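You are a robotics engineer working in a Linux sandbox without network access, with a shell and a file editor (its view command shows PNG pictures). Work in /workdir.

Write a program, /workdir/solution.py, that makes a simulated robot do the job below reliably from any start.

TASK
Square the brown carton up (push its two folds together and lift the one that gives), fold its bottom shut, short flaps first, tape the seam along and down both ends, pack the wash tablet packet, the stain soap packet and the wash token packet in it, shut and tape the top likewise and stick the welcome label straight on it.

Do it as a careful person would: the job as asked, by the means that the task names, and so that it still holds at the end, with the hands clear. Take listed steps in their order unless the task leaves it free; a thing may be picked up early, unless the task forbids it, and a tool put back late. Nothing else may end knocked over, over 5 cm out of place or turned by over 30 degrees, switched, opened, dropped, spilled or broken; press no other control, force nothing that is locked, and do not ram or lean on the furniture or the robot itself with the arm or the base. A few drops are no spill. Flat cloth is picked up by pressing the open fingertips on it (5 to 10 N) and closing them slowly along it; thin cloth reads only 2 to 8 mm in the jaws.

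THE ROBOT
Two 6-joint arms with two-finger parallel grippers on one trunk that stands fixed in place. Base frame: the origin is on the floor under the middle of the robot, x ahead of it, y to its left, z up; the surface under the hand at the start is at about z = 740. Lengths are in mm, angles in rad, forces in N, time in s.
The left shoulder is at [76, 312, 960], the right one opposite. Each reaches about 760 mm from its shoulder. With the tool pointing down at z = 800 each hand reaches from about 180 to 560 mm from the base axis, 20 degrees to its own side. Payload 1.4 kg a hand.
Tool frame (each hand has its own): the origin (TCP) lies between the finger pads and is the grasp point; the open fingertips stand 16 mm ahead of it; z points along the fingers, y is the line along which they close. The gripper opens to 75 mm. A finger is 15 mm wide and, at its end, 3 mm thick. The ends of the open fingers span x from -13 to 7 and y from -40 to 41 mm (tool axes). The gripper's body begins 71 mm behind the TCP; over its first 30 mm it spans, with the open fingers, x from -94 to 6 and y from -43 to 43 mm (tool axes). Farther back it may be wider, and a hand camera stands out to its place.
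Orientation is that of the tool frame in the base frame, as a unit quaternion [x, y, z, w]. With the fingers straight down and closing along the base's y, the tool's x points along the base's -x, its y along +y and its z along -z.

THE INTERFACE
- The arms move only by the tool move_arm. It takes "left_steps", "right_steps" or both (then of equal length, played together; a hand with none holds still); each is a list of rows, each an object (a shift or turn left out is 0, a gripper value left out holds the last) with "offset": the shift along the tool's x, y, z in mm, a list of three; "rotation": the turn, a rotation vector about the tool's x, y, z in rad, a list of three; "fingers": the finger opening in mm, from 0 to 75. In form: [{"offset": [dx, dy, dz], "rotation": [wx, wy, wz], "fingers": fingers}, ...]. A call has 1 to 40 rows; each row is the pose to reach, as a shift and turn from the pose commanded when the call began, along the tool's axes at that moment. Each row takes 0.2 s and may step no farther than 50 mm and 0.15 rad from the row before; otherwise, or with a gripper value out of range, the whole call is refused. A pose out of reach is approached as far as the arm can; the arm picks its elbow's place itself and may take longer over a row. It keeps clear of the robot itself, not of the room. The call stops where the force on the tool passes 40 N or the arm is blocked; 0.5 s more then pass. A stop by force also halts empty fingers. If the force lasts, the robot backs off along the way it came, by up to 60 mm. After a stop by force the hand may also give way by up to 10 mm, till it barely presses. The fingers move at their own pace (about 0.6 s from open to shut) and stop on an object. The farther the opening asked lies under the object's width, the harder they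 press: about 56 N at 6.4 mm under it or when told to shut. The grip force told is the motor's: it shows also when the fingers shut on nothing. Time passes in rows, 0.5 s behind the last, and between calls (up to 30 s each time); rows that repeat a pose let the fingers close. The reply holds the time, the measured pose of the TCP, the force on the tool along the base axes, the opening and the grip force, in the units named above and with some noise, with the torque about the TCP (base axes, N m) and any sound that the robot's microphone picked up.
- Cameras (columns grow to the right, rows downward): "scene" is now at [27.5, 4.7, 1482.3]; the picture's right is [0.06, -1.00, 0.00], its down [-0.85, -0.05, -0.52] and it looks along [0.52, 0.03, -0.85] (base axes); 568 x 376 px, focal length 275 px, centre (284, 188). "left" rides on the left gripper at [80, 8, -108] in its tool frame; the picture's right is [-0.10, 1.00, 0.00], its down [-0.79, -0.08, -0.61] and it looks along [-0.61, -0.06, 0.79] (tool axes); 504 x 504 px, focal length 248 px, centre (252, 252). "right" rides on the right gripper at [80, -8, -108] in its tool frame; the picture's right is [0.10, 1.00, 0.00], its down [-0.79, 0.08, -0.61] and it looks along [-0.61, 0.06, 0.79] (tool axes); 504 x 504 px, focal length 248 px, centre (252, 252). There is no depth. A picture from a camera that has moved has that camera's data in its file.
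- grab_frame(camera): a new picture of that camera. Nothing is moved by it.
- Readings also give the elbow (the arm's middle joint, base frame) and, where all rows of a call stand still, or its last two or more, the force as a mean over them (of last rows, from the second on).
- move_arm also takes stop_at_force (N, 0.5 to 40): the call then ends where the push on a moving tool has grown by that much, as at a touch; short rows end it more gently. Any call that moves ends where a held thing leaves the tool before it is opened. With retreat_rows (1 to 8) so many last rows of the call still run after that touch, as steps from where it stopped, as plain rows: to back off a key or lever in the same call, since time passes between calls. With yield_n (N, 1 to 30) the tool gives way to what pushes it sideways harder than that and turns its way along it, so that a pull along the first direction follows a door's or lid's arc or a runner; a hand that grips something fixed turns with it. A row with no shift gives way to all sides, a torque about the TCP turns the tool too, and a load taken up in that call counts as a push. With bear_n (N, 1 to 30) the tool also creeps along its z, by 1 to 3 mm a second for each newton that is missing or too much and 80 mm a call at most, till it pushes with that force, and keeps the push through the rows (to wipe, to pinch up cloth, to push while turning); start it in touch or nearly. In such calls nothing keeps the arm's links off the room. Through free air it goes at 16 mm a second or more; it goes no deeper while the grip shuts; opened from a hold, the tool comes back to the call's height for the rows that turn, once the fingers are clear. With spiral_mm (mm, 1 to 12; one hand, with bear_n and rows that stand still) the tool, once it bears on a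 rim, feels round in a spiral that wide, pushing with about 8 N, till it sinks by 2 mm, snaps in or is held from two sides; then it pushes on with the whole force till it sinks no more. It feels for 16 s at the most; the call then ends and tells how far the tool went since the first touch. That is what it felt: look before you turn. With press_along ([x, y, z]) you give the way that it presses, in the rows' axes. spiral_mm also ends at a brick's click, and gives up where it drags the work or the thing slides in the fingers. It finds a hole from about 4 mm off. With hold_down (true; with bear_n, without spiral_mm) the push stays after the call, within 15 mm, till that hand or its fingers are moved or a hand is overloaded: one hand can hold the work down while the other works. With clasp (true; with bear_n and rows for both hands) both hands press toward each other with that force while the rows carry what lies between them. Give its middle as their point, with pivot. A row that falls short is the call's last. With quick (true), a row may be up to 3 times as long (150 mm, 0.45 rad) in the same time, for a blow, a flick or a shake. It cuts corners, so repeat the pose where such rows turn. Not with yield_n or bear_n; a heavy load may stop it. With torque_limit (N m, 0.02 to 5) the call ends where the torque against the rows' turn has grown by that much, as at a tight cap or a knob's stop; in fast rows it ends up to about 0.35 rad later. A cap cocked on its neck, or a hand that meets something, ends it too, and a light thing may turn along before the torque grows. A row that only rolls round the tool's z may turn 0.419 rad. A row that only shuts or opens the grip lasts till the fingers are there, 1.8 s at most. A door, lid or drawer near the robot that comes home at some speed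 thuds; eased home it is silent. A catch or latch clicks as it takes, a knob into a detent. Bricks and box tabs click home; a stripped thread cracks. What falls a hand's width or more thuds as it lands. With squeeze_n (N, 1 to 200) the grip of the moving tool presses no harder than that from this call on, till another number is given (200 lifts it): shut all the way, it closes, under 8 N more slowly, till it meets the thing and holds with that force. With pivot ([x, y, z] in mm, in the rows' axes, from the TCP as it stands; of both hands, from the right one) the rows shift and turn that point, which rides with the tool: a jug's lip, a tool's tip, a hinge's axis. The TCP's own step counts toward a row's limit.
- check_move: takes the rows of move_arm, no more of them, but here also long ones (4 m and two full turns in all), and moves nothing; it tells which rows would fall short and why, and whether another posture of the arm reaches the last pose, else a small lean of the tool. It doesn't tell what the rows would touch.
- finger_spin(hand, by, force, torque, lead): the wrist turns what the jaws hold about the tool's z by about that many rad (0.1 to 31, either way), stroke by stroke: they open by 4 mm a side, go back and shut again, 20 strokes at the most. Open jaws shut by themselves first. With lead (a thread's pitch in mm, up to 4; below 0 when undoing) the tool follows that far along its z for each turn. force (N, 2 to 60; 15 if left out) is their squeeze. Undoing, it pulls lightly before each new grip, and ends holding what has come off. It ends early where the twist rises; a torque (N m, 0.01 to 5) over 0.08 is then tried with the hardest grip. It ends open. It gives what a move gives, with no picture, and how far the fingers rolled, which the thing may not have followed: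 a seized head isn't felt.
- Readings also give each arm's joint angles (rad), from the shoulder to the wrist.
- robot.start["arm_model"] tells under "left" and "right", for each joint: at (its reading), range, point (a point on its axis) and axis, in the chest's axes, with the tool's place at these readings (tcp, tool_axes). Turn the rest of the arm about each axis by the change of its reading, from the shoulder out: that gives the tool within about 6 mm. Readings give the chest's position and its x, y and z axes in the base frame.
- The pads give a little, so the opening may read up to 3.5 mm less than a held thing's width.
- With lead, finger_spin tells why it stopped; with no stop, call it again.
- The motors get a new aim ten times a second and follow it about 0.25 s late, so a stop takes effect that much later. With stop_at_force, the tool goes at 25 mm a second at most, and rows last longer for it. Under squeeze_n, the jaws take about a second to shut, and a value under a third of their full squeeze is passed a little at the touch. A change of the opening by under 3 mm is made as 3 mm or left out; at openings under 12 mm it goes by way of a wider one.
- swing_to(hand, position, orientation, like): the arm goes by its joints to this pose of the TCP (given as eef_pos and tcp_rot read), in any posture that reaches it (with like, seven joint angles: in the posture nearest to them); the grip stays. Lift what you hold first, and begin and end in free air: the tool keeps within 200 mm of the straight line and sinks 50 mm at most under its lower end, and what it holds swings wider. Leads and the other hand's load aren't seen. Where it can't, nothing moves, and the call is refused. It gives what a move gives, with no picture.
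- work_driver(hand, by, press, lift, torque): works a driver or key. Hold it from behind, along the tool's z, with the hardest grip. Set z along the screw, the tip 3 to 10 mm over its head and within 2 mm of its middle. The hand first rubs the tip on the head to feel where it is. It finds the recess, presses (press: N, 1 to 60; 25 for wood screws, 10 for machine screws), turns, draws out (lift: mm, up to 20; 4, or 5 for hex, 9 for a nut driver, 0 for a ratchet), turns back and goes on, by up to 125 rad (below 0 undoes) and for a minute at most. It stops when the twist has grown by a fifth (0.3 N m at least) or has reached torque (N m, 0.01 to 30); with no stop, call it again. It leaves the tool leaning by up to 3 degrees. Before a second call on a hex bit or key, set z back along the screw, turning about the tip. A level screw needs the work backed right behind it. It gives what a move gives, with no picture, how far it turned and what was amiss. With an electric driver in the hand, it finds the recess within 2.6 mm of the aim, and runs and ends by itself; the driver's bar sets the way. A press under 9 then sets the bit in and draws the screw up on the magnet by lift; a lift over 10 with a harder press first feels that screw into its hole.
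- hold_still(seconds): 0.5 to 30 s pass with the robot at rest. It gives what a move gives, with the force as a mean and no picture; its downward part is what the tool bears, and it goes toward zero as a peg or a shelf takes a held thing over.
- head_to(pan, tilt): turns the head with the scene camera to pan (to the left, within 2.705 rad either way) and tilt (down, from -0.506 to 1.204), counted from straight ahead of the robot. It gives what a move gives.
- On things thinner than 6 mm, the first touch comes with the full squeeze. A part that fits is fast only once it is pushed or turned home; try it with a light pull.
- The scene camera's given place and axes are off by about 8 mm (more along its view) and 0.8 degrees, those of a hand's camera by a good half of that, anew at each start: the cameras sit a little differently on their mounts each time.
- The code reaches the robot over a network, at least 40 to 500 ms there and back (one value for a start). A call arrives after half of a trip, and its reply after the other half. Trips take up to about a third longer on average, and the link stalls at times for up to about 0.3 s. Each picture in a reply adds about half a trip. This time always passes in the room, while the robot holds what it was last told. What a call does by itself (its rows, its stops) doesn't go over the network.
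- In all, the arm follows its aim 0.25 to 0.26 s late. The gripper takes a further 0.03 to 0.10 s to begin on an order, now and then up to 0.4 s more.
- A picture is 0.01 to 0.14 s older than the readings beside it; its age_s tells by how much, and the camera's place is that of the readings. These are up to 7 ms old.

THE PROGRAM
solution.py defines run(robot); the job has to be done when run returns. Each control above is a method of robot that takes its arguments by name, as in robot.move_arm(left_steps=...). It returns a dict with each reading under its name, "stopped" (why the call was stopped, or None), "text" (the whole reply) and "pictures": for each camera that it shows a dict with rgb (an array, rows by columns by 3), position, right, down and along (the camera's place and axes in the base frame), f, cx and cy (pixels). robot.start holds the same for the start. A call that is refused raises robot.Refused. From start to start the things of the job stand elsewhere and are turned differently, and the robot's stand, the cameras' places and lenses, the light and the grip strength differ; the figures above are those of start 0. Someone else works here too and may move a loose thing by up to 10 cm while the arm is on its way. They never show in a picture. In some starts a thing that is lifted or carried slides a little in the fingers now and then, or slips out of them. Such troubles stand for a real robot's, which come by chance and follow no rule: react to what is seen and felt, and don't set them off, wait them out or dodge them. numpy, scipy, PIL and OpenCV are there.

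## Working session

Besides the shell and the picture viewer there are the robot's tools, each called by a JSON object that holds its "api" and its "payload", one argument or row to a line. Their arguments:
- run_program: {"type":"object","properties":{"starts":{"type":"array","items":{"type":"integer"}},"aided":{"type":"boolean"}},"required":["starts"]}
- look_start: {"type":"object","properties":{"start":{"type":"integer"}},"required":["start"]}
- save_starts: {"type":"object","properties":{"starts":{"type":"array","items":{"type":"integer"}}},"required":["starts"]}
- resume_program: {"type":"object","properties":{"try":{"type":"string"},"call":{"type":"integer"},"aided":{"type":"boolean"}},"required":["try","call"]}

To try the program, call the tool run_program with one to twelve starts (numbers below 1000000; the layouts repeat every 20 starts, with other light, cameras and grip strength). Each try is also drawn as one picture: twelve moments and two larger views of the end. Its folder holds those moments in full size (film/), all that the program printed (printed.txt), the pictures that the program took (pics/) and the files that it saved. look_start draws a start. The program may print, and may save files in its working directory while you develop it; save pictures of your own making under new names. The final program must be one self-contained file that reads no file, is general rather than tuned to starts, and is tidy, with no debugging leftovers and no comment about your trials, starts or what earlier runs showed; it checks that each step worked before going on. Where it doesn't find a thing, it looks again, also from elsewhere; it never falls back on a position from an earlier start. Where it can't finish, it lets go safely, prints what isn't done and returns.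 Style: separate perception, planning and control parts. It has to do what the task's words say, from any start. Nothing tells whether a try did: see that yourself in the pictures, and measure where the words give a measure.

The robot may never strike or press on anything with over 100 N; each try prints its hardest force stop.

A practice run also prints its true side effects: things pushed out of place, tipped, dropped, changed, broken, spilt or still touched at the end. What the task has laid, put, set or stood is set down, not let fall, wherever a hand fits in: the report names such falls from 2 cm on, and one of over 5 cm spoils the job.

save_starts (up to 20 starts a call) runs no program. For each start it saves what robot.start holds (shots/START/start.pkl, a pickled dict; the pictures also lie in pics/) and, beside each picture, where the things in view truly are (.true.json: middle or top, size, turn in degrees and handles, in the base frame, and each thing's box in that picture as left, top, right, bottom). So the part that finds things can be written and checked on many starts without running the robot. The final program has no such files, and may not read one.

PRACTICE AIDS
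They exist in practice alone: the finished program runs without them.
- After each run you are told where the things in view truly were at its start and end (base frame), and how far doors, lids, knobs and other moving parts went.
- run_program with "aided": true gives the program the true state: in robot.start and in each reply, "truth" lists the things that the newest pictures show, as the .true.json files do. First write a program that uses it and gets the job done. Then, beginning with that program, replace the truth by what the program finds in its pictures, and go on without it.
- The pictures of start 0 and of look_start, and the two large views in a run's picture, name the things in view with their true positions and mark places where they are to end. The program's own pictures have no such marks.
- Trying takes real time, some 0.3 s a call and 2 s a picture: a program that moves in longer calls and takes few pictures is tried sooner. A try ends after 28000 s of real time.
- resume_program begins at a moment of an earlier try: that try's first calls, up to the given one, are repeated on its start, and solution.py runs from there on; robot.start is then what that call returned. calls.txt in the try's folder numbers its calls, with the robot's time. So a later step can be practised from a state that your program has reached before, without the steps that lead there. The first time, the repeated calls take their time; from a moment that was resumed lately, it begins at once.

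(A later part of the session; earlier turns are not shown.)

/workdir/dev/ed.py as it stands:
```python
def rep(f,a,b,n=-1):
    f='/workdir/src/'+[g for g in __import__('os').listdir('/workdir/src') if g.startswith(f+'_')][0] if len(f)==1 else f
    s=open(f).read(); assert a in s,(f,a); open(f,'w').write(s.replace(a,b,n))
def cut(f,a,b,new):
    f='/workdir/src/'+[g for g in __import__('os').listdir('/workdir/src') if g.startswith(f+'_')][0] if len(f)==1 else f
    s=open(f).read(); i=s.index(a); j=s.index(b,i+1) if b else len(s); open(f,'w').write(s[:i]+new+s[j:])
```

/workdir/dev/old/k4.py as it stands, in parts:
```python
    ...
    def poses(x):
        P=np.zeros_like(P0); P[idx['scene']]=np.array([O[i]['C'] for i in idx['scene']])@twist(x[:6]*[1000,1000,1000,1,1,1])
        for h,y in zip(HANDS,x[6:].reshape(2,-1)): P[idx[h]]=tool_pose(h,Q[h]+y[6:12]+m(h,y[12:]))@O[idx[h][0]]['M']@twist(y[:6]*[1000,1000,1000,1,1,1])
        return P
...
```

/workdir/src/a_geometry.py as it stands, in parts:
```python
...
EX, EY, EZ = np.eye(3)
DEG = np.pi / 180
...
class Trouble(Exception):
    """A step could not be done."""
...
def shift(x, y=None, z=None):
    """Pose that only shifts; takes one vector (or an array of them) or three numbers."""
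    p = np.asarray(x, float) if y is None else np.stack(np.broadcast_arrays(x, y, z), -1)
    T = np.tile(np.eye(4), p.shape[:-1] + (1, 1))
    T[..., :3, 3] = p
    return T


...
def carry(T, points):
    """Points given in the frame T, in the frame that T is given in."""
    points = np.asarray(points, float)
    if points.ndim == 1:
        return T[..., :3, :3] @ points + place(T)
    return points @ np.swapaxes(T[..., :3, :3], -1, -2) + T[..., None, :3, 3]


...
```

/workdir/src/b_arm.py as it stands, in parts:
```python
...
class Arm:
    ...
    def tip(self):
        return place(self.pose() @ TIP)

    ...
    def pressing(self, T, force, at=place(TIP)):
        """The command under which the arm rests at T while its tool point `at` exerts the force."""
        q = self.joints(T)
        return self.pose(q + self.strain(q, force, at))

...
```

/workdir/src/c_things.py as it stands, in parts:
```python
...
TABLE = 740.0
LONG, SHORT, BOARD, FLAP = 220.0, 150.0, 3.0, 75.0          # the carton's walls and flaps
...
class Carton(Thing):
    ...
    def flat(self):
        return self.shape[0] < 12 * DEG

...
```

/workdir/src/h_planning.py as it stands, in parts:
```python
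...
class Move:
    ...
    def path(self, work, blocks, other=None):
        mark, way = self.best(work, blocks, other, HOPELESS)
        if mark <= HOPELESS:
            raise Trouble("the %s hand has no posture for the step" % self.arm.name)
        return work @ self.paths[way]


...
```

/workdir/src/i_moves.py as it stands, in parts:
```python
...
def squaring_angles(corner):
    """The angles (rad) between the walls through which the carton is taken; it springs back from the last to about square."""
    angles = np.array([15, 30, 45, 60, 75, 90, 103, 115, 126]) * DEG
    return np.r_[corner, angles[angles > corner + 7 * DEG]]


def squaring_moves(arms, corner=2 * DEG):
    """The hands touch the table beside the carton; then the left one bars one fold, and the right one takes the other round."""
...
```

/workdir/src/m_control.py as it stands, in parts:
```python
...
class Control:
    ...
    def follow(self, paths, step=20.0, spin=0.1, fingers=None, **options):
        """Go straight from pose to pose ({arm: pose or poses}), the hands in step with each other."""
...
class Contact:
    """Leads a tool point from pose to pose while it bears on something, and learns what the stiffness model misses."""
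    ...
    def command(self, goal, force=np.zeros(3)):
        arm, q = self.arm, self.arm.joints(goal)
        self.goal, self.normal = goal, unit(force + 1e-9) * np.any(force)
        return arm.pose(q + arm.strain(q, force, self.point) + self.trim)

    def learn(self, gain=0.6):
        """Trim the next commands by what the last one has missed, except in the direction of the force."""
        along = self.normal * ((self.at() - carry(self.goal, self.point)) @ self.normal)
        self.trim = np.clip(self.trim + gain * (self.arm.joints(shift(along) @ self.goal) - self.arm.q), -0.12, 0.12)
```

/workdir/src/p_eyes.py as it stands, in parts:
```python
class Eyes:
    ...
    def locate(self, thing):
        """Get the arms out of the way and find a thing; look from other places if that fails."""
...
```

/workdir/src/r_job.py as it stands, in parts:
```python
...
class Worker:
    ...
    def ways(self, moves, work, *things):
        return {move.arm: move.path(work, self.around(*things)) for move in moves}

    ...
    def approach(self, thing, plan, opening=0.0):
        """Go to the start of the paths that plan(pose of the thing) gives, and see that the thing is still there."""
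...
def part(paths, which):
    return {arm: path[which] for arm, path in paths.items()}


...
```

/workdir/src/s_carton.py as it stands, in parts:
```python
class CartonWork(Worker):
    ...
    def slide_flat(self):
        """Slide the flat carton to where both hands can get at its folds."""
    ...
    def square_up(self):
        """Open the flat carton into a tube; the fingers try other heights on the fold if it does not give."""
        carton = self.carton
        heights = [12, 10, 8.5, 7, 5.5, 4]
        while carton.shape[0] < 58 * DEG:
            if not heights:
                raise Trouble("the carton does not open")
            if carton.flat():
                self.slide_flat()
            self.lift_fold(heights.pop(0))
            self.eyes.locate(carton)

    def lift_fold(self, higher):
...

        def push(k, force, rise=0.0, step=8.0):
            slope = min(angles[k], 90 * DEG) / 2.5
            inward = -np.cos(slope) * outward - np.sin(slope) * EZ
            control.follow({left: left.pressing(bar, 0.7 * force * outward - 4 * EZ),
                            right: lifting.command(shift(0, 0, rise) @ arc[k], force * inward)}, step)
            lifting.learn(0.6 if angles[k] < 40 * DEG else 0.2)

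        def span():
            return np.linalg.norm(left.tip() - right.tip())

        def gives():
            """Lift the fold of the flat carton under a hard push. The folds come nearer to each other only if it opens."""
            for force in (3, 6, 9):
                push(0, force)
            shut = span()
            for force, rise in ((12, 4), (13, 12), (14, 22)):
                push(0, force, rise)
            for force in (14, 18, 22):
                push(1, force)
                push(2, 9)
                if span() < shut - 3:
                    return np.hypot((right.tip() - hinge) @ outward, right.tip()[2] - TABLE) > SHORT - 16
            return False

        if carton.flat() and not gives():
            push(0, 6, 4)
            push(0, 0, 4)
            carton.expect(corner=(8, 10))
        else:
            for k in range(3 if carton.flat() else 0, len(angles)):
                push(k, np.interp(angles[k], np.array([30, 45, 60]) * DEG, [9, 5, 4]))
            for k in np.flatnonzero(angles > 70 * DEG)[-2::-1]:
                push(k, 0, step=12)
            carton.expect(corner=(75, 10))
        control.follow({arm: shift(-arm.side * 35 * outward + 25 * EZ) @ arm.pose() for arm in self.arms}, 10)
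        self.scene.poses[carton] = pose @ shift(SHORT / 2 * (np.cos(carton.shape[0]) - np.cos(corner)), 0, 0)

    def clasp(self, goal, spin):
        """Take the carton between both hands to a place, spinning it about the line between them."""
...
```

```bash
cd /workdir/dev; python3 - <<'E'
from ed import *
cut('s','''        """Open the flat carton into a tube; the fingers try other heights''','''        def push(k, force''','''        """Open the flat carton into a tube."""
        carton, height = self.carton, 6.5       # the fingertip has to meet the fold's edge, neither under nor over it
        for _ in range(7):
            if carton.flat():
                self.slide_flat()
            if carton.shape[0] >= 58 * DEG:
                return
            height += self.lift_fold(height)
            self.eyes.locate(carton)
        raise Trouble("the carton does not open")

    def lift_fold(self, height):
        """Push the two folds together, lift the one that gives, and take it far enough over that the tube stays open.

        Returns by how much higher the fingertip should meet a flat carton that has not opened.
        """
        carton, control, (left, right) = self.carton, self.control, self.arms
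        corner = carton.shape[0]
        paths = self.approach(carton, lambda pose: self.ways(squaring_moves(self.arms, corner), pose, carton))
        pose, angles, lifting = self.scene.poses[carton], squaring_angles(corner), Contact(right)
        outward, hinge = pose[:3, 0], carry(pose, [(LONG - SHORT * np.cos(corner)) / 2, 0, 0])
        control.follow(part(paths, 1), 10)
        control.follow({arm: arm.pressing(path[1], -3 * EZ) for arm, path in paths.items()}, 6)
        bar = shift(0, 0, left.tip()[2] - TABLE) @ paths[left][3]
        arc = shift(0, 0, right.tip()[2] - TABLE + height - 3) @ paths[right][3:]
        barring = shift(14 * -outward + 3 * EZ) @ bar, shift(3 * EZ) @ bar, *[left.pressing(bar, -3 * EZ)] * 3
        for held, gap in zip(barring, (14, 10, 6, 2, -5)):
            control.follow({left: held, right: lifting.command(shift(gap * outward) @ arc[0])}, 6)
            lifting.learn(0.8 * (gap > 0))

''')
rep('s','''        def gives():
            """Lift the fold of the flat carton under a hard push. The folds come nearer to each other only if it opens."""
            for force in (3, 6, 9):
                push(0, force)
            shut = span()
            for force, rise in ((12, 4), (13, 12), (14, 22)):
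                push(0, force, rise)
            for force in (14, 18, 22):
                push(1, force)
                push(2, 9)
                if span() < shut - 3:
                    return np.hypot((right.tip() - hinge) @ outward, right.tip()[2] - TABLE) > SHORT - 16
            return False

        if carton.flat() and not gives():
            push(0, 6, 4)
''','''        def overshot():
            return np.hypot((right.tip() - hinge) @ outward, right.tip()[2] - TABLE) < SHORT - 16

        def start_opening():
            """Lift the fold of the flat carton under a hard push. The folds come nearer to each other only if it opens."""
            for force in (3, 6, 9):
                push(0, force)
            if overshot():
                return -2.5
            shut = span()
            for force, rise in ((12, 4), (13, 12), (14, 22)):
                push(0, force, rise)
            for force in (14, 20):
                push(1, force)
                push(2, 9)
                if span() < shut - 3:
                    return -1.5 * overshot()
            return 2.0

        higher = start_opening() if carton.flat() else 0.0
        if higher:
            push(0, 6, 4)
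''')
rep('s','''        self.scene.poses[carton] = pose @ shift(SHORT / 2 * (np.cos(carton.shape[0]) - np.cos(corner)), 0, 0)
''','''        self.scene.poses[carton] = pose @ shift(SHORT / 2 * (np.cos(carton.shape[0]) - np.cos(corner)), 0, 0)
        return higher
''')
E
cd /workdir/runs/090_start13; awk '/CK turn_by_flap 351/,/STEP recover/' log.txt | cut -c1-130
```

```text
CK turn_by_flap 351
STEP fold_long_flap left
   #352 t597 l [441 156 971] lag [-2  0 -1] F [-3  2 -3] w 0.0 m0.39
   #353 t600 r [347 -70 906] lag [ 0 -1  1] F [1 0 0] w 0.0 m0.64
SEE #356 carton 1.79 [391  31 -24] [92  1 94 -4 96] err [ 6.6  1.1 -0. ] z866 W87 LB=92 RB=91
   #357 t603 l [436 139 969] lag [-2  1  0] F [1 0 1] w 0.0 m0.40
   #357 t603 r [356 -46 904] lag [-2 -2 -1] F [-1  0  1] w 0.0 m0.69
   #358 t604 l [434 126 970] lag [-1  0  1] F [-1  2 -1] w 0.0 m0.39
   #358 t604 r [360 -42 906] lag [-2 -2  0] F [-2 -1  0] w 0.0 m0.71
      box [386  32 -24] z866 tilt0 up180 W87 LB=92 RB=91
   #359 t606 l [430 119 970] lag [1 4 2] F [1 1 1] w 0.0 m0.40
   #359 t606 r [360 -42 906] lag [-1 -2  0] F [-1 -1  0] w 0.0 m0.71
      box [386  32 -24] z866 tilt0 up180 W87 BB=2 LB=92 RB=91
   #360 t607 l [427 113 971] lag [ 3 10  4] F [2 1 1] w 0.0 m0.40
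   #360 t607 r [359 -42 904] lag [-2 -3 -1] F [-1 -1  1] w 0.0 m0.71
      box [385  32 -24] z867 tilt0 up180 W87 BB=5 LB=92 RB=91
   #361 t608 l [424 107 970] lag [ 6 15  5] F [0 4 1] w 0.0 m0.40
   #361 t608 r [358 -42 903] lag [-3 -4 -3] F [-1 -2  0] w 0.0 m0.71
      box [385  31 -24] z867 tilt0 up180 W87 BB=10 LB=92 RB=91
   #362 t609 l [421  99 970] lag [ 8 20  7] F [0 4 2] w 0.0 m0.39
   #362 t609 r [357 -43 901] lag [-5 -5 -7] F [-2 -4  0] w 0.0 m0.70
      box [384  30 -24] z868 tilt1 up179 W87 BB=14 LB=92 RB=91
   #363 t610 l [417  90 970] lag [10 23  8] F [3 4 3] w 0.0 m0.40
   #363 t610 r [357 -44 901] lag [ -8  -8 -12] F [-4 -6  0] w 0.0 m0.70
      box [384  29 -24] z868 tilt1 up179 W87 BB=19 LB=92 RB=91
   #364 t612 l [413  81 966] lag [11 24  8] F [2 5 3] w 0.0 m0.42
   #364 t612 r [356 -44 901] lag [-11 -10 -16] F [-3 -4  0] w 0.0 m0.70
      box [384  29 -24] z869 tilt2 up178 W87 BB=26 LB=92 RB=91
   #365 t613 l [416  71 965] lag [19 25 12] F [4 4 4] w 0.0 m0.46
   #365 t613 r [356 -45 901] lag [-13 -13 -21] F [-4 -5 -1] w 0.0 m0.71
      box [384  28 -24] z868 tilt1 up179 W87 BB=30 FT=2 LB=92 RB=91
   #366 t614 l [411  65 957] lag [24 25 13] F [2 5 3] w 0.0 m0.49
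   #366 t614 r [357 -44 901] lag [-15 -15 -25] F [-6 -5 -3] w 0.0 m0.71
      box [384  29 -24] z867 tilt0 up180 W88 BB=41 FT=3 LB=92 RB=91
   #367 t615 l [404  58 945] lag [26 22  9] F [5 4 3] w 0.0 m0.53
   #367 t615 r [357 -43 901] lag [-17 -16 -29] F [-4 -6 -2] w 0.0 m0.71
      box [383  30 -24] z867 tilt0 up180 W89 BB=57 FT=2 LB=92 RB=91
   #368 t616 l [401  53 938] lag [26 20 12] F [6 2 4] w 0.0 m0.55
   #368 t616 r [358 -43 902] lag [-18 -17 -33] F [-2 -4 -1] w 0.0 m0.70
      box [383  30 -24] z866 tilt0 up180 W89 BB=67 FT=2 LB=92 RB=91
   #369 t618 l [400  50 929] lag [25 17 16] F [0 5 4] w 0.0 m0.57
   #369 t618 r [359 -42 904] lag [-18 -17 -34] F [-4 -7 -2] w 0.0 m0.70
      box [384  32 -24] z867 tilt0 up180 W89 BB=77 LB=92 RB=91
   #370 t619 l [400  49 920] lag [24 13 19] F [1 3 6] w 0.0 m0.59
   #370 t619 r [360 -42 905] lag [-18 -17 -35] F [-3 -6 -1] w 0.0 m0.71
      box [384  32 -24] z866 tilt0 up180 W89 BB=88 BT=2 LB=92 RB=91
   #371 t620 l [400  49 919] lag [23 10 21] F [-1  5  6] w 0.0 m0.58
   #371 t620 r [360 -41 905] lag [-18 -17 -35] F [-3 -5 -1] w 0.0 m0.71
      box [384  32 -24] z867 tilt0 up180 W89 BB=90 BT=2 LB=92 RB=91
   #372 t622 l [404  49 928] lag [ 3 -3  6] F [0 0 2] w 0.0 m0.57
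   #372 t622 r [350 -66 905] lag [1 1 0] F [0 1 0] w 0.0 m0.64
      box [384  30 -24] z867 tilt0 up180 W88 BB=80 FT=2 LB=92 RB=91
   #373 t626 l [ 421   96 1003] lag [ 0 -1  1] F [-2  0 -2] w 0.0 m0.27
      box [383  28 -23] z866 tilt0 up180 W87 BB=48 FT=2 LB=92 RB=91
SEE #376 carton 1.84 [389  30 -24] [92 49 94  0 96] err [ 5.8  1.4 -0.3] z866 W87 BB=48 FT=2 LB=92 RB=91
CK fold_long_flap 377
STEP fold_long_flap right
   #378 t634 r [333 -96 972] lag [-1  0  0] F [-2 -1 -1] w 0.0 m0.46
   #379 t638 l [432 126 907] lag [ 0 -2  2] F [3 0 0] w 0.0 m0.33
SEE #382 carton 1.77 [387  27 -24] [92 48 94 -1 96] err [ 3.5 -1.2 -0.6] z866 W87 BB=48 FT=2 LB=92 RB=91
   #383 t642 r [338 -80 969] lag [-1 -1  0] F [ 0 -1 -1] w 0.0 m0.45
   #383 t642 l [421 104 903] lag [ 1  1 -2] F [2 1 0] w 0.0 m0.44
   #384 t643 r [346 -68 970] lag [ 0 -1  1] F [-2 -2 -2] w 0.0 m0.44
   #384 t643 l [419 100 904] lag [ 1  2 -3] F [4 0 0] w 0.0 m0.44
   #385 t644 r [348 -59 969] lag [-2 -4  1] F [ 0 -2 -1] w 0.0 m0.42
   #385 t644 l [419  99 905] lag [ 1  1 -3] F [1 1 0] w 0.0 m0.45
      box [383  28 -23] z867 tilt0 up180 W87 BB=48 LB=92 RB=91
   #386 t646 r [351 -52 970] lag [-4 -9  2] F [-3 -5 -1] w 0.0 m0.38
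   #386 t646 l [419 100 906] lag [ 1  2 -3] F [-3  0  0] w 0.0 m0.46
      box [383  29 -23] z867 tilt0 up180 W88 BB=48 FB=5 LB=92 RB=91
   #387 t647 r [354 -47 971] lag [ -7 -15   3] F [-1 -2  1] w 0.0 m0.38
   #387 t647 l [420 101 906] lag [ 2  3 -2] F [-3  1  0] w 0.0 m0.46
      box [384  30 -23] z868 tilt1 up179 W88 BB=48 FB=8 LB=92 RB=91
   #388 t648 r [356 -40 970] lag [ -9 -19   4] F [ 0 -1  4] w 0.0 m0.37
   #388 t648 l [422 101 907] lag [5 4 0] F [1 2 0] w 0.0 m0.44
      box [385  31 -23] z868 tilt1 up179 W88 BB=48 FB=12 LB=92 RB=91
   #389 t649 r [361 -33 970] lag [-10 -24   5] F [-2 -4  3] w 0.0 m0.39
   #389 t649 l [422 103 905] lag [ 8  8 -1] F [1 3 1] w 0.0 m0.45
      box [386  32 -24] z868 tilt2 up178 W88 BB=48 BT=2 FB=16 LB=92 RB=91
   #390 t650 r [366 -24 966] lag [ -9 -25   4] F [-2 -4  3] w 0.0 m0.44
   #390 t650 l [421 103 902] lag [11 11 -4] F [7 5 1] w 0.0 m0.45
      box [385  33 -23] z869 tilt2 up178 W87 BB=48 FB=23 LB=92 RB=91
   #391 t652 r [365 -24 957] lag [-13 -37   0] F [ 2 -2  6] w 0.0 m0.46
   #391 t652 l [421 103 902] lag [13 14 -8] F [6 6 0] w 0.0 m0.45
      box [385  34 -24] z869 tilt2 up178 W87 BB=48 BT=2 FB=25 LB=92 RB=91
   #392 t653 r [368 -19 958] lag [-13 -44  -4] F [-3 -6  3] w 0.0 m0.47
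   #392 t653 l [421 104 902] lag [ 15  18 -11] F [ 3  7 -1] w 0.0 m0.45
      box [385  34 -24] z869 tilt2 up178 W87 BB=48 BT=2 FB=29 LB=92 RB=91
   #393 t654 r [372  -9 952] lag [-12 -47 -10] F [ 1 -3  4] w 0.0 m0.49
   #393 t654 l [421 104 902] lag [ 17  22 -15] F [ 4  7 -1] w 0.0 m0.45
      box [385  34 -24] z869 tilt2 up178 W87 BB=48 BT=2 FB=44 LB=92 RB=91
   #394 t655 r [375   0 947] lag [-10 -46 -11] F [ 0 -3  4] w 0.0 m0.53
   #394 t655 l [421 103 903] lag [ 19  25 -17] F [3 6 0] w 0.0 m0.45
      box [384  34 -24] z870 tilt2 up178 W87 BB=48 FB=56 LB=92 RB=91
   #395 t657 r [385  26 946] lag [ -1 -24  -3] F [2 0 4] w 0.0 m0.56
   #395 t657 l [416  95 907] lag [ 17  20 -16] F [ 3  4 -1] w 0.0 m0.45
      box [380  26 -24] z867 tilt0 up180 W87 BB=48 FB=70 LB=92 RB=91
   #396 t658 r [381  24 933] lag [ 2 -5  7] F [-3 -3  0] w 0.0 m0.59
   #396 t658 l [409  86 913] lag [ 7  7 -8] F [ 0  2 -1] w 0.0 m0.43
      box [375  16 -24] z867 tilt0 up180 W87 BB=49 FB=33 LB=92 RB=91
   #397 t660 r [381  21 928] lag [ 6 11 16] F [0 1 6] w 0.0 m0.60
   #397 t660 l [412  91 911] lag [ 0 -2 -1] F [ 2  0 -1] w 0.0 m0.46
      box [375  15 -24] z866 tilt0 up180 W87 BB=49 FB=33 LB=92 RB=91
   #398 t662 r [380  17 927] lag [10 22 25] F [-2 -1  4] w 0.0 m0.61
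   #398 t662 l [418 100 908] lag [-1 -1  1] F [-2  0  0] w 0.0 m0.45
      box [373  11 -24] z867 tilt0 up180 W87 BB=48 FB=33 FT=4 LB=92 RB=91
   #399 t663 r [379  12 926] lag [12 29 33] F [-1  2  7] w 0.0 m0.61
   #399 t663 l [419  99 906] lag [-1 -2  2] F [-5  0  0] w 0.0 m0.45
      box [372   8 -24] z866 tilt0 up180 W87 BB=48 FB=32 FT=6 LB=92 RB=91
   #400 t664 r [379  11 925] lag [15 35 39] F [-4  2  8] w 0.0 m0.61
   #400 t664 l [420 100 906] lag [ 0 -1  3] F [0 0 1] w 0.0 m0.45
      box [372   8 -24] z866 tilt0 up180 W87 BB=48 FB=33 FT=7 LB=92 RB=91
   #401 t665 r [378  10 924] lag [16 39 45] F [-1  3 12] w 0.0 m0.61
   #401 t665 l [419 101 904] lag [1 0 2] F [-1  0  0] w 0.0 m0.45
      box [371   7 -24] z866 tilt0 up180 W87 BB=48 FB=32 FT=8 LB=92 RB=91
   #402 t666 r [378   9 924] lag [18 44 51] F [-3  2 14] w 0.0 m0.61
   #402 t666 l [419 100 904] lag [1 0 1] F [1 0 1] w 0.0 m0.45
   #403 t668 r [378   9 923] lag [20 47 56] F [-4  2 16] w 0.0 m0.60
   #403 t668 l [419 100 904] lag [1 0 0] F [0 0 0] w 0.0 m0.45
   #404 t670 r [378  11 927] lag [1 5 6] F [-1 -1 -1] w 0.0 m0.60
   #404 t670 l [430 124 906] lag [ 0 -1  1] F [-4  0  0] w 0.0 m0.34
      box [372   9 -24] z868 tilt1 up179 W87 BB=48 FB=32 FT=3 LB=92 RB=91
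   #405 t674 r [358 -38 999] lag [ 0  0 -4] F [ 0  0 -1] w 0.0 m0.56
      box [369   8 -22] z867 tilt0 up180 W87 BB=48 FB=29 FT=2 LB=92 RB=91
SEE #408 carton 1.61 [374  10 -21] [93 48 92 50 97] err [4.9 2.  0.8] z867 W87 BB=48 FB=29 FT=2 LB=92 RB=91
RAISE a long flap has not stayed bent fold_long_flap:2289 < fold_shut:2243 < attempt:2579 < run:2808 < <module>:74 < _run_code:88 
PRINT Trouble (fold the bottom shut): a long flap has not stayed bent.
STEP recover
```

```bash
cd /workdir/runs/090_start13; grep -n "trace(" /workdir/src/*.py | cut -c1-100; awk '/CK fetch_gun/,/STEP recover/' log.txt | grep -v "held err" | cut -c1-135 | head -60
```

```text
/workdir/src/m_control.py:157:    def trace(self, paths, hold=None, stride=12.0, limit=75.0, point=p
/workdir/src/s_carton.py:287:        control.trace({arm: push[1:]}, {arm.other: back[1]})
CK fetch_gun 462
STEP hold_flaps_down
   #463 t767 l [345  51 993] lag [ 0 -1 -1] F [1 0 0] w 70.1 m0.31
SEE #465 carton 1.88 [388  30 -28] [93 46 92 26 92] err [4.1 0.9 0.3] z866 W87 BB=48 FB=29 LB=92 RB=91
   #466 t770 l [343  53 954] lag [ 0 -1  0] F [ 1 -1  1] w 70.1 m0.48
      box [382  28 -28] z866 tilt0 up180 W87 BB=48 FB=29 LB=92 RB=91
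   #467 t773 l [341  56 927] lag [10 -9 14] F [0 0 5] w 49.0 m0.55
      box [380  24 -27] z866 tilt0 up180 W88 BB=78 FB=29 LB=92 RB=91
   #468 t775 l [341  56 917] lag [ 17 -14  30] F [-2  0 11] w 49.0 m0.59
      box [380  24 -27] z866 tilt0 up180 W88 BB=90 FB=29 LB=92 RB=91
   #469 t776 l [341  56 917] lag [ 16 -12  30] F [-2  2 13] w 49.0 m0.59
   #470 t778 l [341  56 916] lag [ 29 -24  48] F [-2  1 20] w 48.6 m0.59
SEE #472 carton 1.78 [383  26 -27] [92 89 92 91 92] err [3.2 1.8 0.2] z866 W88 BB=90 FB=29 LB=92 RB=91
STEP lay_strip
   #474 t795 r [ 560  -42 1132] lag [-1 -1  7] F [-1 -1 -3] w 21.8 m0.55
   #475 t796 r [ 560  -42 1132] lag [-1 -1  7] F [ 0  0 -4] w 21.8 m0.55
  roll [-151.3    0.3   28.9] [-150.   22.   92.] (0, 0) []
   #476 t797 r [ 561  -43 1129] lag [ 0 -3  9] F [-2 -1 -3] w 21.8 m0.55
  roll [-152.8   -0.5   26. ] [-150.   22.   92.] (0, 0) []
   #477 t800 r [ 564  -41 1068] lag [0 0 8] F [-1 -1 -4] w 21.8 m0.62
      box [380  24 -27] z866 tilt0 up180 W88 BB=90 FB=28 LB=92 RB=91
  roll [-144.5   -1.9  -32.6] [-145.  -33.   95.] (0, 0) []
   #478 t800 r [ 564  -42 1068] lag [0 0 8] F [-2  0 -4] w 21.8 m0.62
  roll [-144.4   -1.1  -32.6] [-145.  -33.   95.] (0, 0) []
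   #479 t803 r [ 552  -39 1061] lag [ 21 -15  13] F [ 5 -1 -4] w 21.8 m0.65
  roll [-128.5    3.6  -37.9] [-125.  -33.   95.] (2.5, 0) []
   #480 t804 r [ 551  -37 1063] lag [ 28 -20  18] F [ 5 -2 -3] w 21.8 m0.65
  roll [-127.6    2.5  -36. ] [-125.  -33.   95.] (4, 0) []
   #481 t805 r [ 551  -37 1063] lag [ 36 -25  20] F [ 5 -3 -2] w 21.8 m0.65
  roll [-127.1    2.5  -36. ] [-125.  -33.   95.] (5, 0) []
   #482 t806 r [ 549  -36 1064] lag [ 43 -28  22] F [ 6 -2 -4] w 21.8 m0.66
      box [380  24 -27] z866 tilt0 up180 W87 BB=90 FB=28 LB=92 RB=91
  roll [-125.9    1.1  -35.8] [-125.  -33.   95.] (6, 0) []
   #483 t808 r [ 547  -33 1064] lag [ 49 -30  24] F [ 8 -4 -4] w 21.8 m0.66
      box [380  25 -27] z866 tilt0 up180 W87 BB=90 FB=28 LB=92 RB=91
  roll [-124.3    0.8  -35.5] [-125.  -33.   95.] (7, 0) []
   #484 t809 r [ 543  -32 1074] lag [ 53 -32  22] F [ 5 -6 -7] w 21.9 m0.66
  roll [-121.8    1.3  -26.7] [-125.  -22.   94.] (7.5, 0) []
   #485 t810 r [ 534  -26 1088] lag [ 53 -31  23] F [ 6 -4 -6] w 21.9 m0.66
  roll [-121.8   -0.8  -14.6] [-125.  -13.   92.] (7.5, 0) []
   #486 t812 r [ 533  -27 1096] lag [ 53 -32  21] F [ 6 -5 -4] w 21.9 m0.66
      box [380  25 -27] z867 tilt0 up180 W87 BB=90 FB=28 LB=92 RB=91
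  roll [-121.1    0.1   -7.3] [-125.   -5.   91.] (7.5, 0) []
   #487 t815 r [ 530  -26 1113] lag [ 3 -5  2] F [ 2 -1 -4] w 21.8 m0.65
      box [380  25 -27] z866 tilt0 up180 W87 BB=90 FB=28 LB=92 RB=91
  roll [-126.6   -2.4    8.1] [-125.   -2.   90.] (0, 0) []
   #488 t816 r [ 529  -23 1122] lag [ 2 -2 -2] F [ 0  0 -4] w 21.8 m0.62
  roll [-122.5   -2.1   17.3] [-123.   17.   90.] (0, 0) []
   #489 t818 r [ 492   -4 1123] lag [ 3 -1 20] F [ 1  0 -1] w 21.8 m0.69
  roll [-104.4   -1.2   17. ] [-106   14   82] (0, -2) []
   #490 t820 r [ 484   -1 1122] lag [ 8  2 55] F [1 0 1] w 21.8 m0.71
  roll [-101.2    0.7   15.7] [-104   12   80] (0, -6.0) []
   #491 t822 r [ 475    3 1121] lag [16  5 87] F [ 2 -2  6] w 21.8 m0.73
  roll [-98.3   1.7  14.3] [-101.   12.   77.] (0, -9) []
   #492 t825 l [341  57 952] lag [ 0  0 -5] F [-3  1 -1] w 49.0 m0.47
   #493 t828 l [410  80 960] lag [0 1 1] F [-4 -1 -1] w 0.0 m0.53
   #494 t830 l [411  79 922] lag [ 0 -1  3] F [0 0 1] w 0.0 m0.59
   #495 t832 l [411  82 920] lag [ 14 -23  48] F [ 2  0 12] w 0.0 m0.58
   #496 t834 r [ 458   12 1121] lag [13  1 63] F [ 1 -1  1] w 21.8 m0.77
  roll [-95.2  -0.5  15.5] [-90.  12.  74.] (0, -6.0) []
```

```bash
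cd /workdir/src; cat h_planning.py
```

```text
# ======================================================================================================================
# Planning
# ======================================================================================================================


HOPELESS = -1.8        # moves are marked from 1 (easy) down; at this mark one is not tried


class Scene:
    """Where the table and the things are, as last seen."""

    def __init__(self):
        self.table, self.poses = None, {}
        self.unseen = [Block(shift(600, 0, 780), (800, 1400, 80)), Block(shift(800, 100, 870), (460, 700, 280))] + self.sides(-480, 460)

    @staticmethod
    def sides(right, left):
        """Nothing is known of the room beside the table, so the arms keep out of it."""
        return [Block(shift(0, y, 1000), (700, 200, 2000), "room") for y in (right - 190, left + 190)]

    def blocks(self, without=()):
        """All that the arms must keep off, but for some things or the table."""
        things = [b for thing, pose in self.poses.items() if thing not in without for b in thing.blocks(pose)]
        return things + self.unseen + [b.grown(8) for b in ROBOT_BLOCKS] + ([] if "table" in without else [TABLE_BLOCK])

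    def outlines(self, without=()):
        return [b for thing, pose in self.poses.items() if thing not in without for b in thing.outline(pose)]


def clearance(balls, blocks, other=None):
    """Least distance from each set of balls to the blocks and to the other balls."""
    least = np.full(balls.shape[:-2], 200.0)
    low, high = balls[..., :3].reshape(-1, 3).min(0) - 100, balls[..., :3].reshape(-1, 3).max(0) + 100
    for block in blocks:
        corners = block.corners()
        if (corners.max(0) > low).all() and (corners.min(0) < high).all():
            least = np.minimum(least, (block.distance(balls[..., :3]) - balls[..., 3]).min(-1))
    if other is not None:
        least = np.minimum(least, ball_gap(balls, other))
    return least


def ball_gap(a, b, enough=90.0):
    """Least distance from each set of balls in a to the balls b, as far as it is less than enough."""
    gaps = np.full(a.shape[:-1], enough + a[..., 3].max())
    for radius in np.unique(b[:, 3]):
        centres = KDTree(b[b[:, 3] == radius, :3], balanced_tree=False)
        gaps = np.minimum(gaps, centres.query(a[..., :3], distance_upper_bound=gaps.max() + radius)[0] - radius)
    return (gaps - a[..., 3]).min(-1)


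def orientations(axis, cone, step=10 * DEG, rolls=24):
    """Tool orientations whose z lies within a cone round an axis, and the angle of each from that axis."""
    base = frame(np.zeros(3), axis, EX if abs(unit(axis)[0]) < 0.9 else EY)
    found, tilts = [], []
    for tilt in np.arange(0, cone + 1e-6, step):
        for way in np.linspace(0, 2 * np.pi, max(1, int(2 * np.pi * np.sin(tilt) / step)), endpoint=False):
            found.append(base @ turn((np.cos(way), np.sin(way), 0), tilt) @ turn(EZ, np.arange(rolls) * 2 * np.pi / rolls))
            tilts += [tilt] * rolls
    return np.concatenate(found), np.array(tilts)


class Move:
    """The paths (ways x poses, in the frame of the work) by which a hand can do its part in a step, each with a cost."""

    def __init__(self, arm, paths, cost=0.0, opening=0.0, load=NOTHING, room=15.0):
        self.arm, self.paths, self.room = arm, np.reshape(paths, (-1,) + np.shape(paths)[-3:]), room
        self.cost = np.broadcast_to(cost, np.shape(paths)[:-3]).ravel()
        self.hand = arm.hand_balls(opening, load)
        self.stout = np.r_[arm.hand_balls(opening, NOTHING)[:, 3] > 0, np.zeros(len(load), bool)]    # all but fingers and load

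    def within(self, T):
        """The same move, for a frame in which its own frame is T."""
        move = copy.copy(self)
        move.paths = T @ self.paths
        return move

    def balls(self, path):
        return self.arm.balls(self.arm.joints(path), self.hand).reshape(-1, 4)

    def clear_of(self, blocks, least=3.0):
        """Drop the ways on which the hand, but for its fingertips, meets blocks that go with the work."""
        body = self.hand[(self.hand[:, 2] < -10) & (self.hand[:, 2] > -200)]
        keep = clearance(carry_balls(self.paths, body), blocks).min(1) > least
        self.paths, self.cost = self.paths[keep], self.cost[keep]
        return self

    def ease(self, work):
        """Postures for a place of the work (or for many), and a mark up to 1 for each way by its reach and cost."""
        q = self.arm.joints(work[..., None, None, :, :] @ self.paths)
        margin = np.where(np.abs(np.diff(q, axis=-2)).max((-1, -2), initial=0) > 1.6, -1, joint_margin(q).min(-1))
        return q, np.minimum(margin / 0.3, 1) - self.cost - 3 * (margin < 0.02)

    def best(self, work, blocks, other=None, beat=-np.inf):
        """Mark and number of the best way, with clearance taken into account; ways that can't beat a mark are skipped."""
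        q, bound = self.ease(work)
        order, found = np.argsort(-bound), (-np.inf, 0)
        for i in range(0, len(order), 8):
            batch = order[i:i + 8]
            if max(found[0], beat) >= bound[batch[0]]:
                break
            found = max(found, *zip(bound[batch] + self.crowded(q[batch], blocks, other), batch))
        return found

    def crowded(self, q, blocks, other=None):
        """What some ways, given by their postures, lose for want of room."""
        balls = self.arm.balls(q, self.hand)
        stout = np.r_[self.stout, np.ones(balls.shape[-2] - len(self.stout), bool)]
        gap = np.minimum(clearance(balls, blocks, other), (balls[..., 2] - balls[..., 3])[..., stout].min(-1) - TABLE + 4).min(1)
        return crowding(gap, self.room)

    def also_at(self, work, blocks):
        """Charge each way with how hard it is at another place of the work."""
        q, marks = self.ease(work)
        self.cost = (1 - marks - self.crowded(q, blocks)) / 2
        self.cost[self.cost > 1] = np.inf
        return self

    def path(self, work, blocks, other=None):
        mark, way = self.best(work, blocks, other, HOPELESS)
        if mark <= HOPELESS:
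            raise Trouble("the %s hand has no posture for the step" % self.arm.name)
        return work @ self.paths[way]


def crowding(gap, room):
    """What a mark loses by too small a clearance."""
    return -1.5 * np.clip(1 - gap / room, 0, 3) ** 2 - 2 * (gap < 0)


def best_station(stations, cost, moves, blocks):
    """Of many places for the work, the one where the hardest of some moves is easiest. Returns its mark and number."""
    bound = -np.asarray(cost, float) + 1
    for move in moves:
        hopeful = np.flatnonzero(bound > HOPELESS)
        for some in np.array_split(hopeful, 1 + len(hopeful) * move.paths[..., 0, 0].size // 100000) if len(hopeful) else []:
            bound[some] = np.minimum(bound[some], move.ease(stations[some])[1].max(-1) - cost[some])
    found = (HOPELESS, 0)
    for i in np.argsort(-bound):
        mark = bound[i]
        for move in moves:
            if mark > found[0] + 0.01:
                mark = min(mark, move.best(stations[i], blocks, None, found[0] + cost[i])[0] - cost[i])
        found = max(found, (mark, i)) if mark > found[0] + 0.01 else found
    return found


def route(arm, start, goal, hand, blocks, other, room=22.0):
    """Postures from start to goal between which straight joint moves keep clear."""
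    ends = arm.balls(np.array([start, goal]), hand)
    end_gaps = clearance(ends, blocks, other)
    least_bend = min(FOREARM_BEND + 0.55, start[2], goal[2]) - 0.01

    def free(a, b):
        q = np.linspace(a, b, int(np.abs(b - a).max() / 0.035) + 2)
        balls = arm.balls(q, hand)
        away = np.linalg.norm(balls[:, None, :, :3] - ends[..., :3], axis=-1).max(-1)
        need = np.minimum(room, (np.minimum(end_gaps, room) - 3 + 0.12 * away).min(1))
        return (clearance(balls, blocks, other) >= need).all() and (q[:, 2] > least_bend).all()

    def shortened(way):
        kept, i = [way[0]], 0
        while i < len(way) - 1:
            i = next(j for j in range(len(way) - 1, i, -1) if j == i + 1 or free(way[i], way[j]))
            kept.append(way[i])
        return kept

    def escapes(q):
        T = arm.pose(q)
        tries = [shift(0, 0, up) @ T @ shift(0, 0, -back) for up, back in
                 ((60, 0), (0, 50), (60, 50), (130, 0), (130, 70), (220, 60), (0, 120))]
        return [e for e in arm.joints(np.array(tries)) if joint_margin(e) > 0.02 and free(q, e)]

    if free(start, goal):
        return [start, goal]
    trees = [[[q]] + [[q, e] for e in escapes(q)] for q in (start, goal)]
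    for a, b in sorted(itertools.product(*trees), key=lambda ab: np.abs(np.diff(ab[0] + ab[1][::-1], axis=0)).sum()):
        if free(a[-1], b[-1]):
            return shortened(a + b[::-1])
    rng = np.random.default_rng(0)
    for n in range(500):
        grow, meet = trees[n % 2], trees[1 - n % 2]
        aim = np.clip(start + (goal - start) * rng.random() + rng.normal(size=6) * (0.25 + n / 800) - [0, 0.15, 0.1, 0, 0, 0],
                      JOINT_LOW + 0.1, JOINT_HIGH - 0.1)
        near = min(grow, key=lambda way: np.linalg.norm(way[-1] - aim))
        aim = near[-1] + (aim - near[-1]) * min(1, 0.6 / np.linalg.norm(aim - near[-1]))
        if free(near[-1], aim):
            grow.append(near + [aim])
            far = min(meet, key=lambda way: np.linalg.norm(way[-1] - aim))
            if free(aim, far[-1]):
                way = grow[-1] + far[::-1]
                return shortened(way[::-1] if n % 2 else way)
    raise Trouble("the %s arm finds no free way" % arm.name)


def slide_route(thing, start, goal, blocks, table, room=12.0):
    """Poses along which a thing slides over the table from start to goal, bent round what is in the way."""
    half = np.linspace(0, 1, 7)
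    bends = np.array([shift(dx, dy, 0) @ blend(start, goal, u) for u in (0.5, 0, 1)
                      for dx in (0, -40, 40, -90, 90) for dy in (0, -40, 40, -100, 100, -180, 180)])
    routes = np.array([np.r_[blend(start, bend, half), blend(bend, goal, half[1:])] for bend in bends])
    gaps = clearance(carry_balls(routes, thing.balls()), blocks)
    lack = np.maximum(np.minimum(room, gaps[:, [0, -1]].min(1, keepdims=True)) - gaps, 0).max(1)
    lack += np.maximum(min(40, inside(table, place(start))) - inside(table, place(routes)), 0).max(1)
    steps, turns = gap_between(routes[:, :-1], routes[:, 1:])
    return routes[np.argmin(np.hypot(steps, 100 * turns).sum(1) + 40 * lack + np.linspace(0, 1, len(routes)))]


def rest_pose(arm):
    """Where a hand waits: beside the work and out of the scene camera's way."""
    return arm.pose(np.array([-0.35, -0.15, 1.55, 1.0, np.pi / 2, -0.1]) - arm.zero)


def watch_pose(arm):
    """Where a hand's camera sees the work from the side."""
    return arm.pose(np.array([-0.46, -0.22, 1.95, 1.3, 0.74, -1.1]) - arm.zero)


def view_axis(arm):
    """The middle of that part of a hand's picture which the fingers leave free, as a frame in the tool frame."""
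    return arm.camera @ turn(EX, 22 * DEG)


def survey_postures(arm, scene, count=10):
    """Postures that differ as much as they can while the hand's camera looks at the table's middle."""
    q = np.random.default_rng(1).uniform([-0.3, -0.6, 0.9, -1.0, 0.6, -1.8], [1.3, 1.0, 2.4, 1.35, 2.55, 1.8], (6000, 6))
    eyes = arm.pose(q) @ view_axis(arm)
    sight = np.array([500, 50 * arm.side, TABLE]) - place(eyes)
    far = np.linalg.norm(sight, axis=1)
    q = q[(np.sum(sight * eyes[:, :3, 2], 1) > 0.93 * far) & (far > 230) & (far < 480) & (-sight[:, 2] > 0.45 * far)]
    q = q[clearance(arm.balls(q), scene.blocks(), arm.other.balls()) > 65]
    picked = [q[np.linalg.norm(q - q.mean(0), axis=1).argmin()]]
    while len(picked) < count:
        picked.append(q[np.linalg.norm(q[:, None] - picked, axis=-1).min(1).argmax()])
    return sorted(picked, key=lambda posture: -posture[5] * arm.side)
```

```bash
cd /workdir/runs/090_start13; awk '/#496 t834/,/STEP recover/' log.txt | grep -v "held err" | grep -v "^   #.* r \[" | cut -c1-200 | head -40; for s in 10 14; do cd ../090_start$s; echo == $s;  awk '/STEP hold_flaps/,/STEP recover/' log.txt | grep -E "HALT|RAISE| l \[" | cut -c1-180 | head -14; done
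```

```text
  roll [-95.2  -0.5  15.5] [-90.  12.  74.] (0, -6.0) []
  roll [-73.1  -0.   15.8] [-72.  12.  69.] (0, -6.0) []
  roll [-53.2   1.3  16.1] [-54.  12.  63.] (0, -6.0) []
  roll [-38.5   0.8  15.4] [-37.  12.  60.] (0, -6.0) []
  roll [-19.8   0.4  15.6] [-19.  12.  57.] (0, -6.0) []
  roll [-1.4  1.  15.4] [-1. 12. 54.] (0, -6.0) []
  roll [17.8  0.7 15.7] [17. 12. 51.] (0, -6.0) []
  roll [36.6  2.4 15.5] [35. 12. 48.] (0, -6.0) []
  roll [50.3  1.3 15.4] [53. 12. 46.] (0, -6.0) []
  roll [68.9  0.6 15.1] [70. 12. 44.] (0, -6.0) []
  roll [87.2  0.2 14.9] [88. 12. 42.] (0, -6.0) []
  roll [107.1  -0.3  14.8] [106.  12.  41.] (0, -6.0) []
   #508 t856 l [410  81 956] lag [-1  0 -3] F [-2  0 -3] w 0.0 m0.53
   #509 t864 l [413  19 961] lag [-1 -1  2] F [ 2 -1  1] w 0.0 m0.29
   #510 t866 l [412  18 919] lag [-1 -1  0] F [1 0 1] w 0.0 m0.38
   #511 t869 l [411  22 915] lag [ 33 -34  61] F [-2  1 19] w 0.0 m0.39
      box [380  25 -27] z866 tilt0 up180 W87 BB=90 FB=28 LB=92 RB=92
      box [380  25 -27] z866 tilt0 up180 W87 BB=90 FB=28 LB=92 RB=93
  roll [119.4  -4.9  14.7] [113.  13.  40.] (0, 0) []
  roll [133.6  -1.6   5.1] [129.   6.  39.] (0, 0) []
  roll [135.8  -4.4 -10.1] [132. -14.  38.] (0, 0) []
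  roll [126.8  -0.8 -12.1] [125. -13.  38.] (-2.5, 0) []
  roll [126.3  -0.1 -12.2] [125. -13.  38.] (-4, 0) []
      box [380  24 -27] z866 tilt0 up180 W87 BB=90 FB=28 LB=92 RB=93
  roll [125.3   1.6 -13.2] [125. -13.  38.] (-5, 0) []
  roll [124.4  -0.6 -13.3] [125. -13.  38.] (-6, 0) []
  roll [123.2   0.3 -12.9] [125. -13.  38.] (-7, 0) []
      box [380  24 -27] z866 tilt0 up180 W88 BB=90 FB=28 LB=92 RB=93
  roll [122.3  -1.1 -16.8] [125. -23.  38.] (-7.5, 0) []
  roll [122.6  -1.1 -32.2] [125. -33.  38.] (-7.5, 0) []
  roll [122.4  -1.3 -41.6] [125. -42.  38.] (-7.5, 0) []
  roll [122.8  -1.2 -42.3] [125. -42.  38.] (-7.5, 0) []
  roll [122.4   1.4 -45.5] [125. -42.  44.] (-6.0, 0) []
  roll [122.5   1.3 -44.4] [125. -42.  50.] (-6.0, 0) []
  roll [123.6  -0.  -42. ] [125. -42.  56.] (-6.0, 0) []
      box [380  24 -27] z866 tilt0 up180 W88 BB=90 FB=28 LB=92 RB=94
  roll [124.5  -1.3 -40.7] [125. -42.  62.] (-6.0, 0) []
      box [381  24 -27] z866 tilt0 up180 W88 BB=90 FB=28 LB=92 RB=94
  roll [125.4  -3.3 -39.8] [125. -42.  68.] (-6.0, 0) []
  roll [126.2  -3.9 -38.4] [125. -42.  74.] (-6.0, 0) []
== 10
   #841 t1180 l [364  40 994] lag [-2 -3  0] F [1 0 2] w 69.7 m0.37
   #844 t1183 l [365  43 993] lag [-2 -4 -1] F [0 0 0] w 69.7 m0.37
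   #845 t1184 l [365  42 956] lag [ 0 -1  2] F [ 2 -1  1] w 69.7 m0.48
   #846 t1186 l [364  42 933] lag [ 11 -11  22] F [1 1 7] w 49.4 m0.51
   #847 t1188 l [364  43 916] lag [ 18 -18  29] F [0 0 9] w 49.0 m0.54
   #848 t1189 l [364  43 916] lag [ 17 -17  29] F [ 0 -1 14] w 49.0 m0.55
   #849 t1190 l [364  44 914] lag [ 31 -29  47] F [ 1 -3 19] w 49.0 m0.55
RAISE the carton gave way under the tape gun roll:1751 < lay_strip:2455 < tape_seam:2385 < attempt:2579 < run:2808 < <module>:74 < _run_code:88 < _run_module_as_main:203
   #912 t1314 l [378  60 991] lag [ 1 -1 -3] F [ 4 -3  2] w 70.1 m0.40
   #915 t1317 l [377  62 952] lag [ 0 -1 -2] F [ 0 -1  0] w 70.1 m0.49
   #916 t1319 l [366  71 917] lag [ 3 -2  5] F [0 0 4] w 49.6 m0.54
   #917 t1321 l [366  70 916] lag [ 4 -4 29] F [-2  1 15] w 49.6 m0.57
   #918 t1322 l [366  70 915] lag [-3  0 30] F [-3  3 14] w 49.6 m0.57
   #919 t1323 l [366  70 914] lag [ 6 -8 49] F [-6  4 22] w 49.6 m0.57
== 14
   #472 t717 l [345  48 994] lag [ 1 -2  0] F [ 4 -3  2] w 70.0 m0.37
   #475 t719 l [343  51 994] lag [ 0 -1  0] F [ 1 -2  1] w 70.0 m0.37
   #476 t721 l [344  50 958] lag [1 0 4] F [-1  1  1] w 70.0 m0.52
   #477 t724 l [340  54 929] lag [10 -7 16] F [1 0 6] w 49.2 m0.56
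   #478 t726 l [340  53 916] lag [ 15 -12  27] F [ 0  0 13] w 49.2 m0.60
   #479 t726 l [340  54 916] lag [ 14 -10  28] F [-1  1 13] w 49.0 m0.60
   #480 t728 l [340  55 914] lag [ 27 -19  45] F [-2  1 19] w 49.0 m0.61
   #502 t773 l [340  56 952] lag [ 1 -1 -2] F [-2  2 -2] w 49.2 m0.52
   #503 t776 l [405  72 961] lag [-1  0  2] F [-6  0 -2] w 0.0 m0.37
   #504 t778 l [406  72 923] lag [1 0 4] F [ 3 -1  0] w 0.0 m0.45
   #505 t780 l [407  73 916] lag [  2 -21  41] F [ 2  0 12] w 0.0 m0.45
   #518 t802 l [405  72 954] lag [-1 -1 -2] F [-2  0 -1] w 0.0 m0.37
   #519 t807 l [410  12 962] lag [1 0 3] F [ 3 -2  1] w 0.0 m0.31
   #520 t808 l [412  13 920] lag [2 1 1] F [ 4 -3  1] w 0.0 m0.40
```

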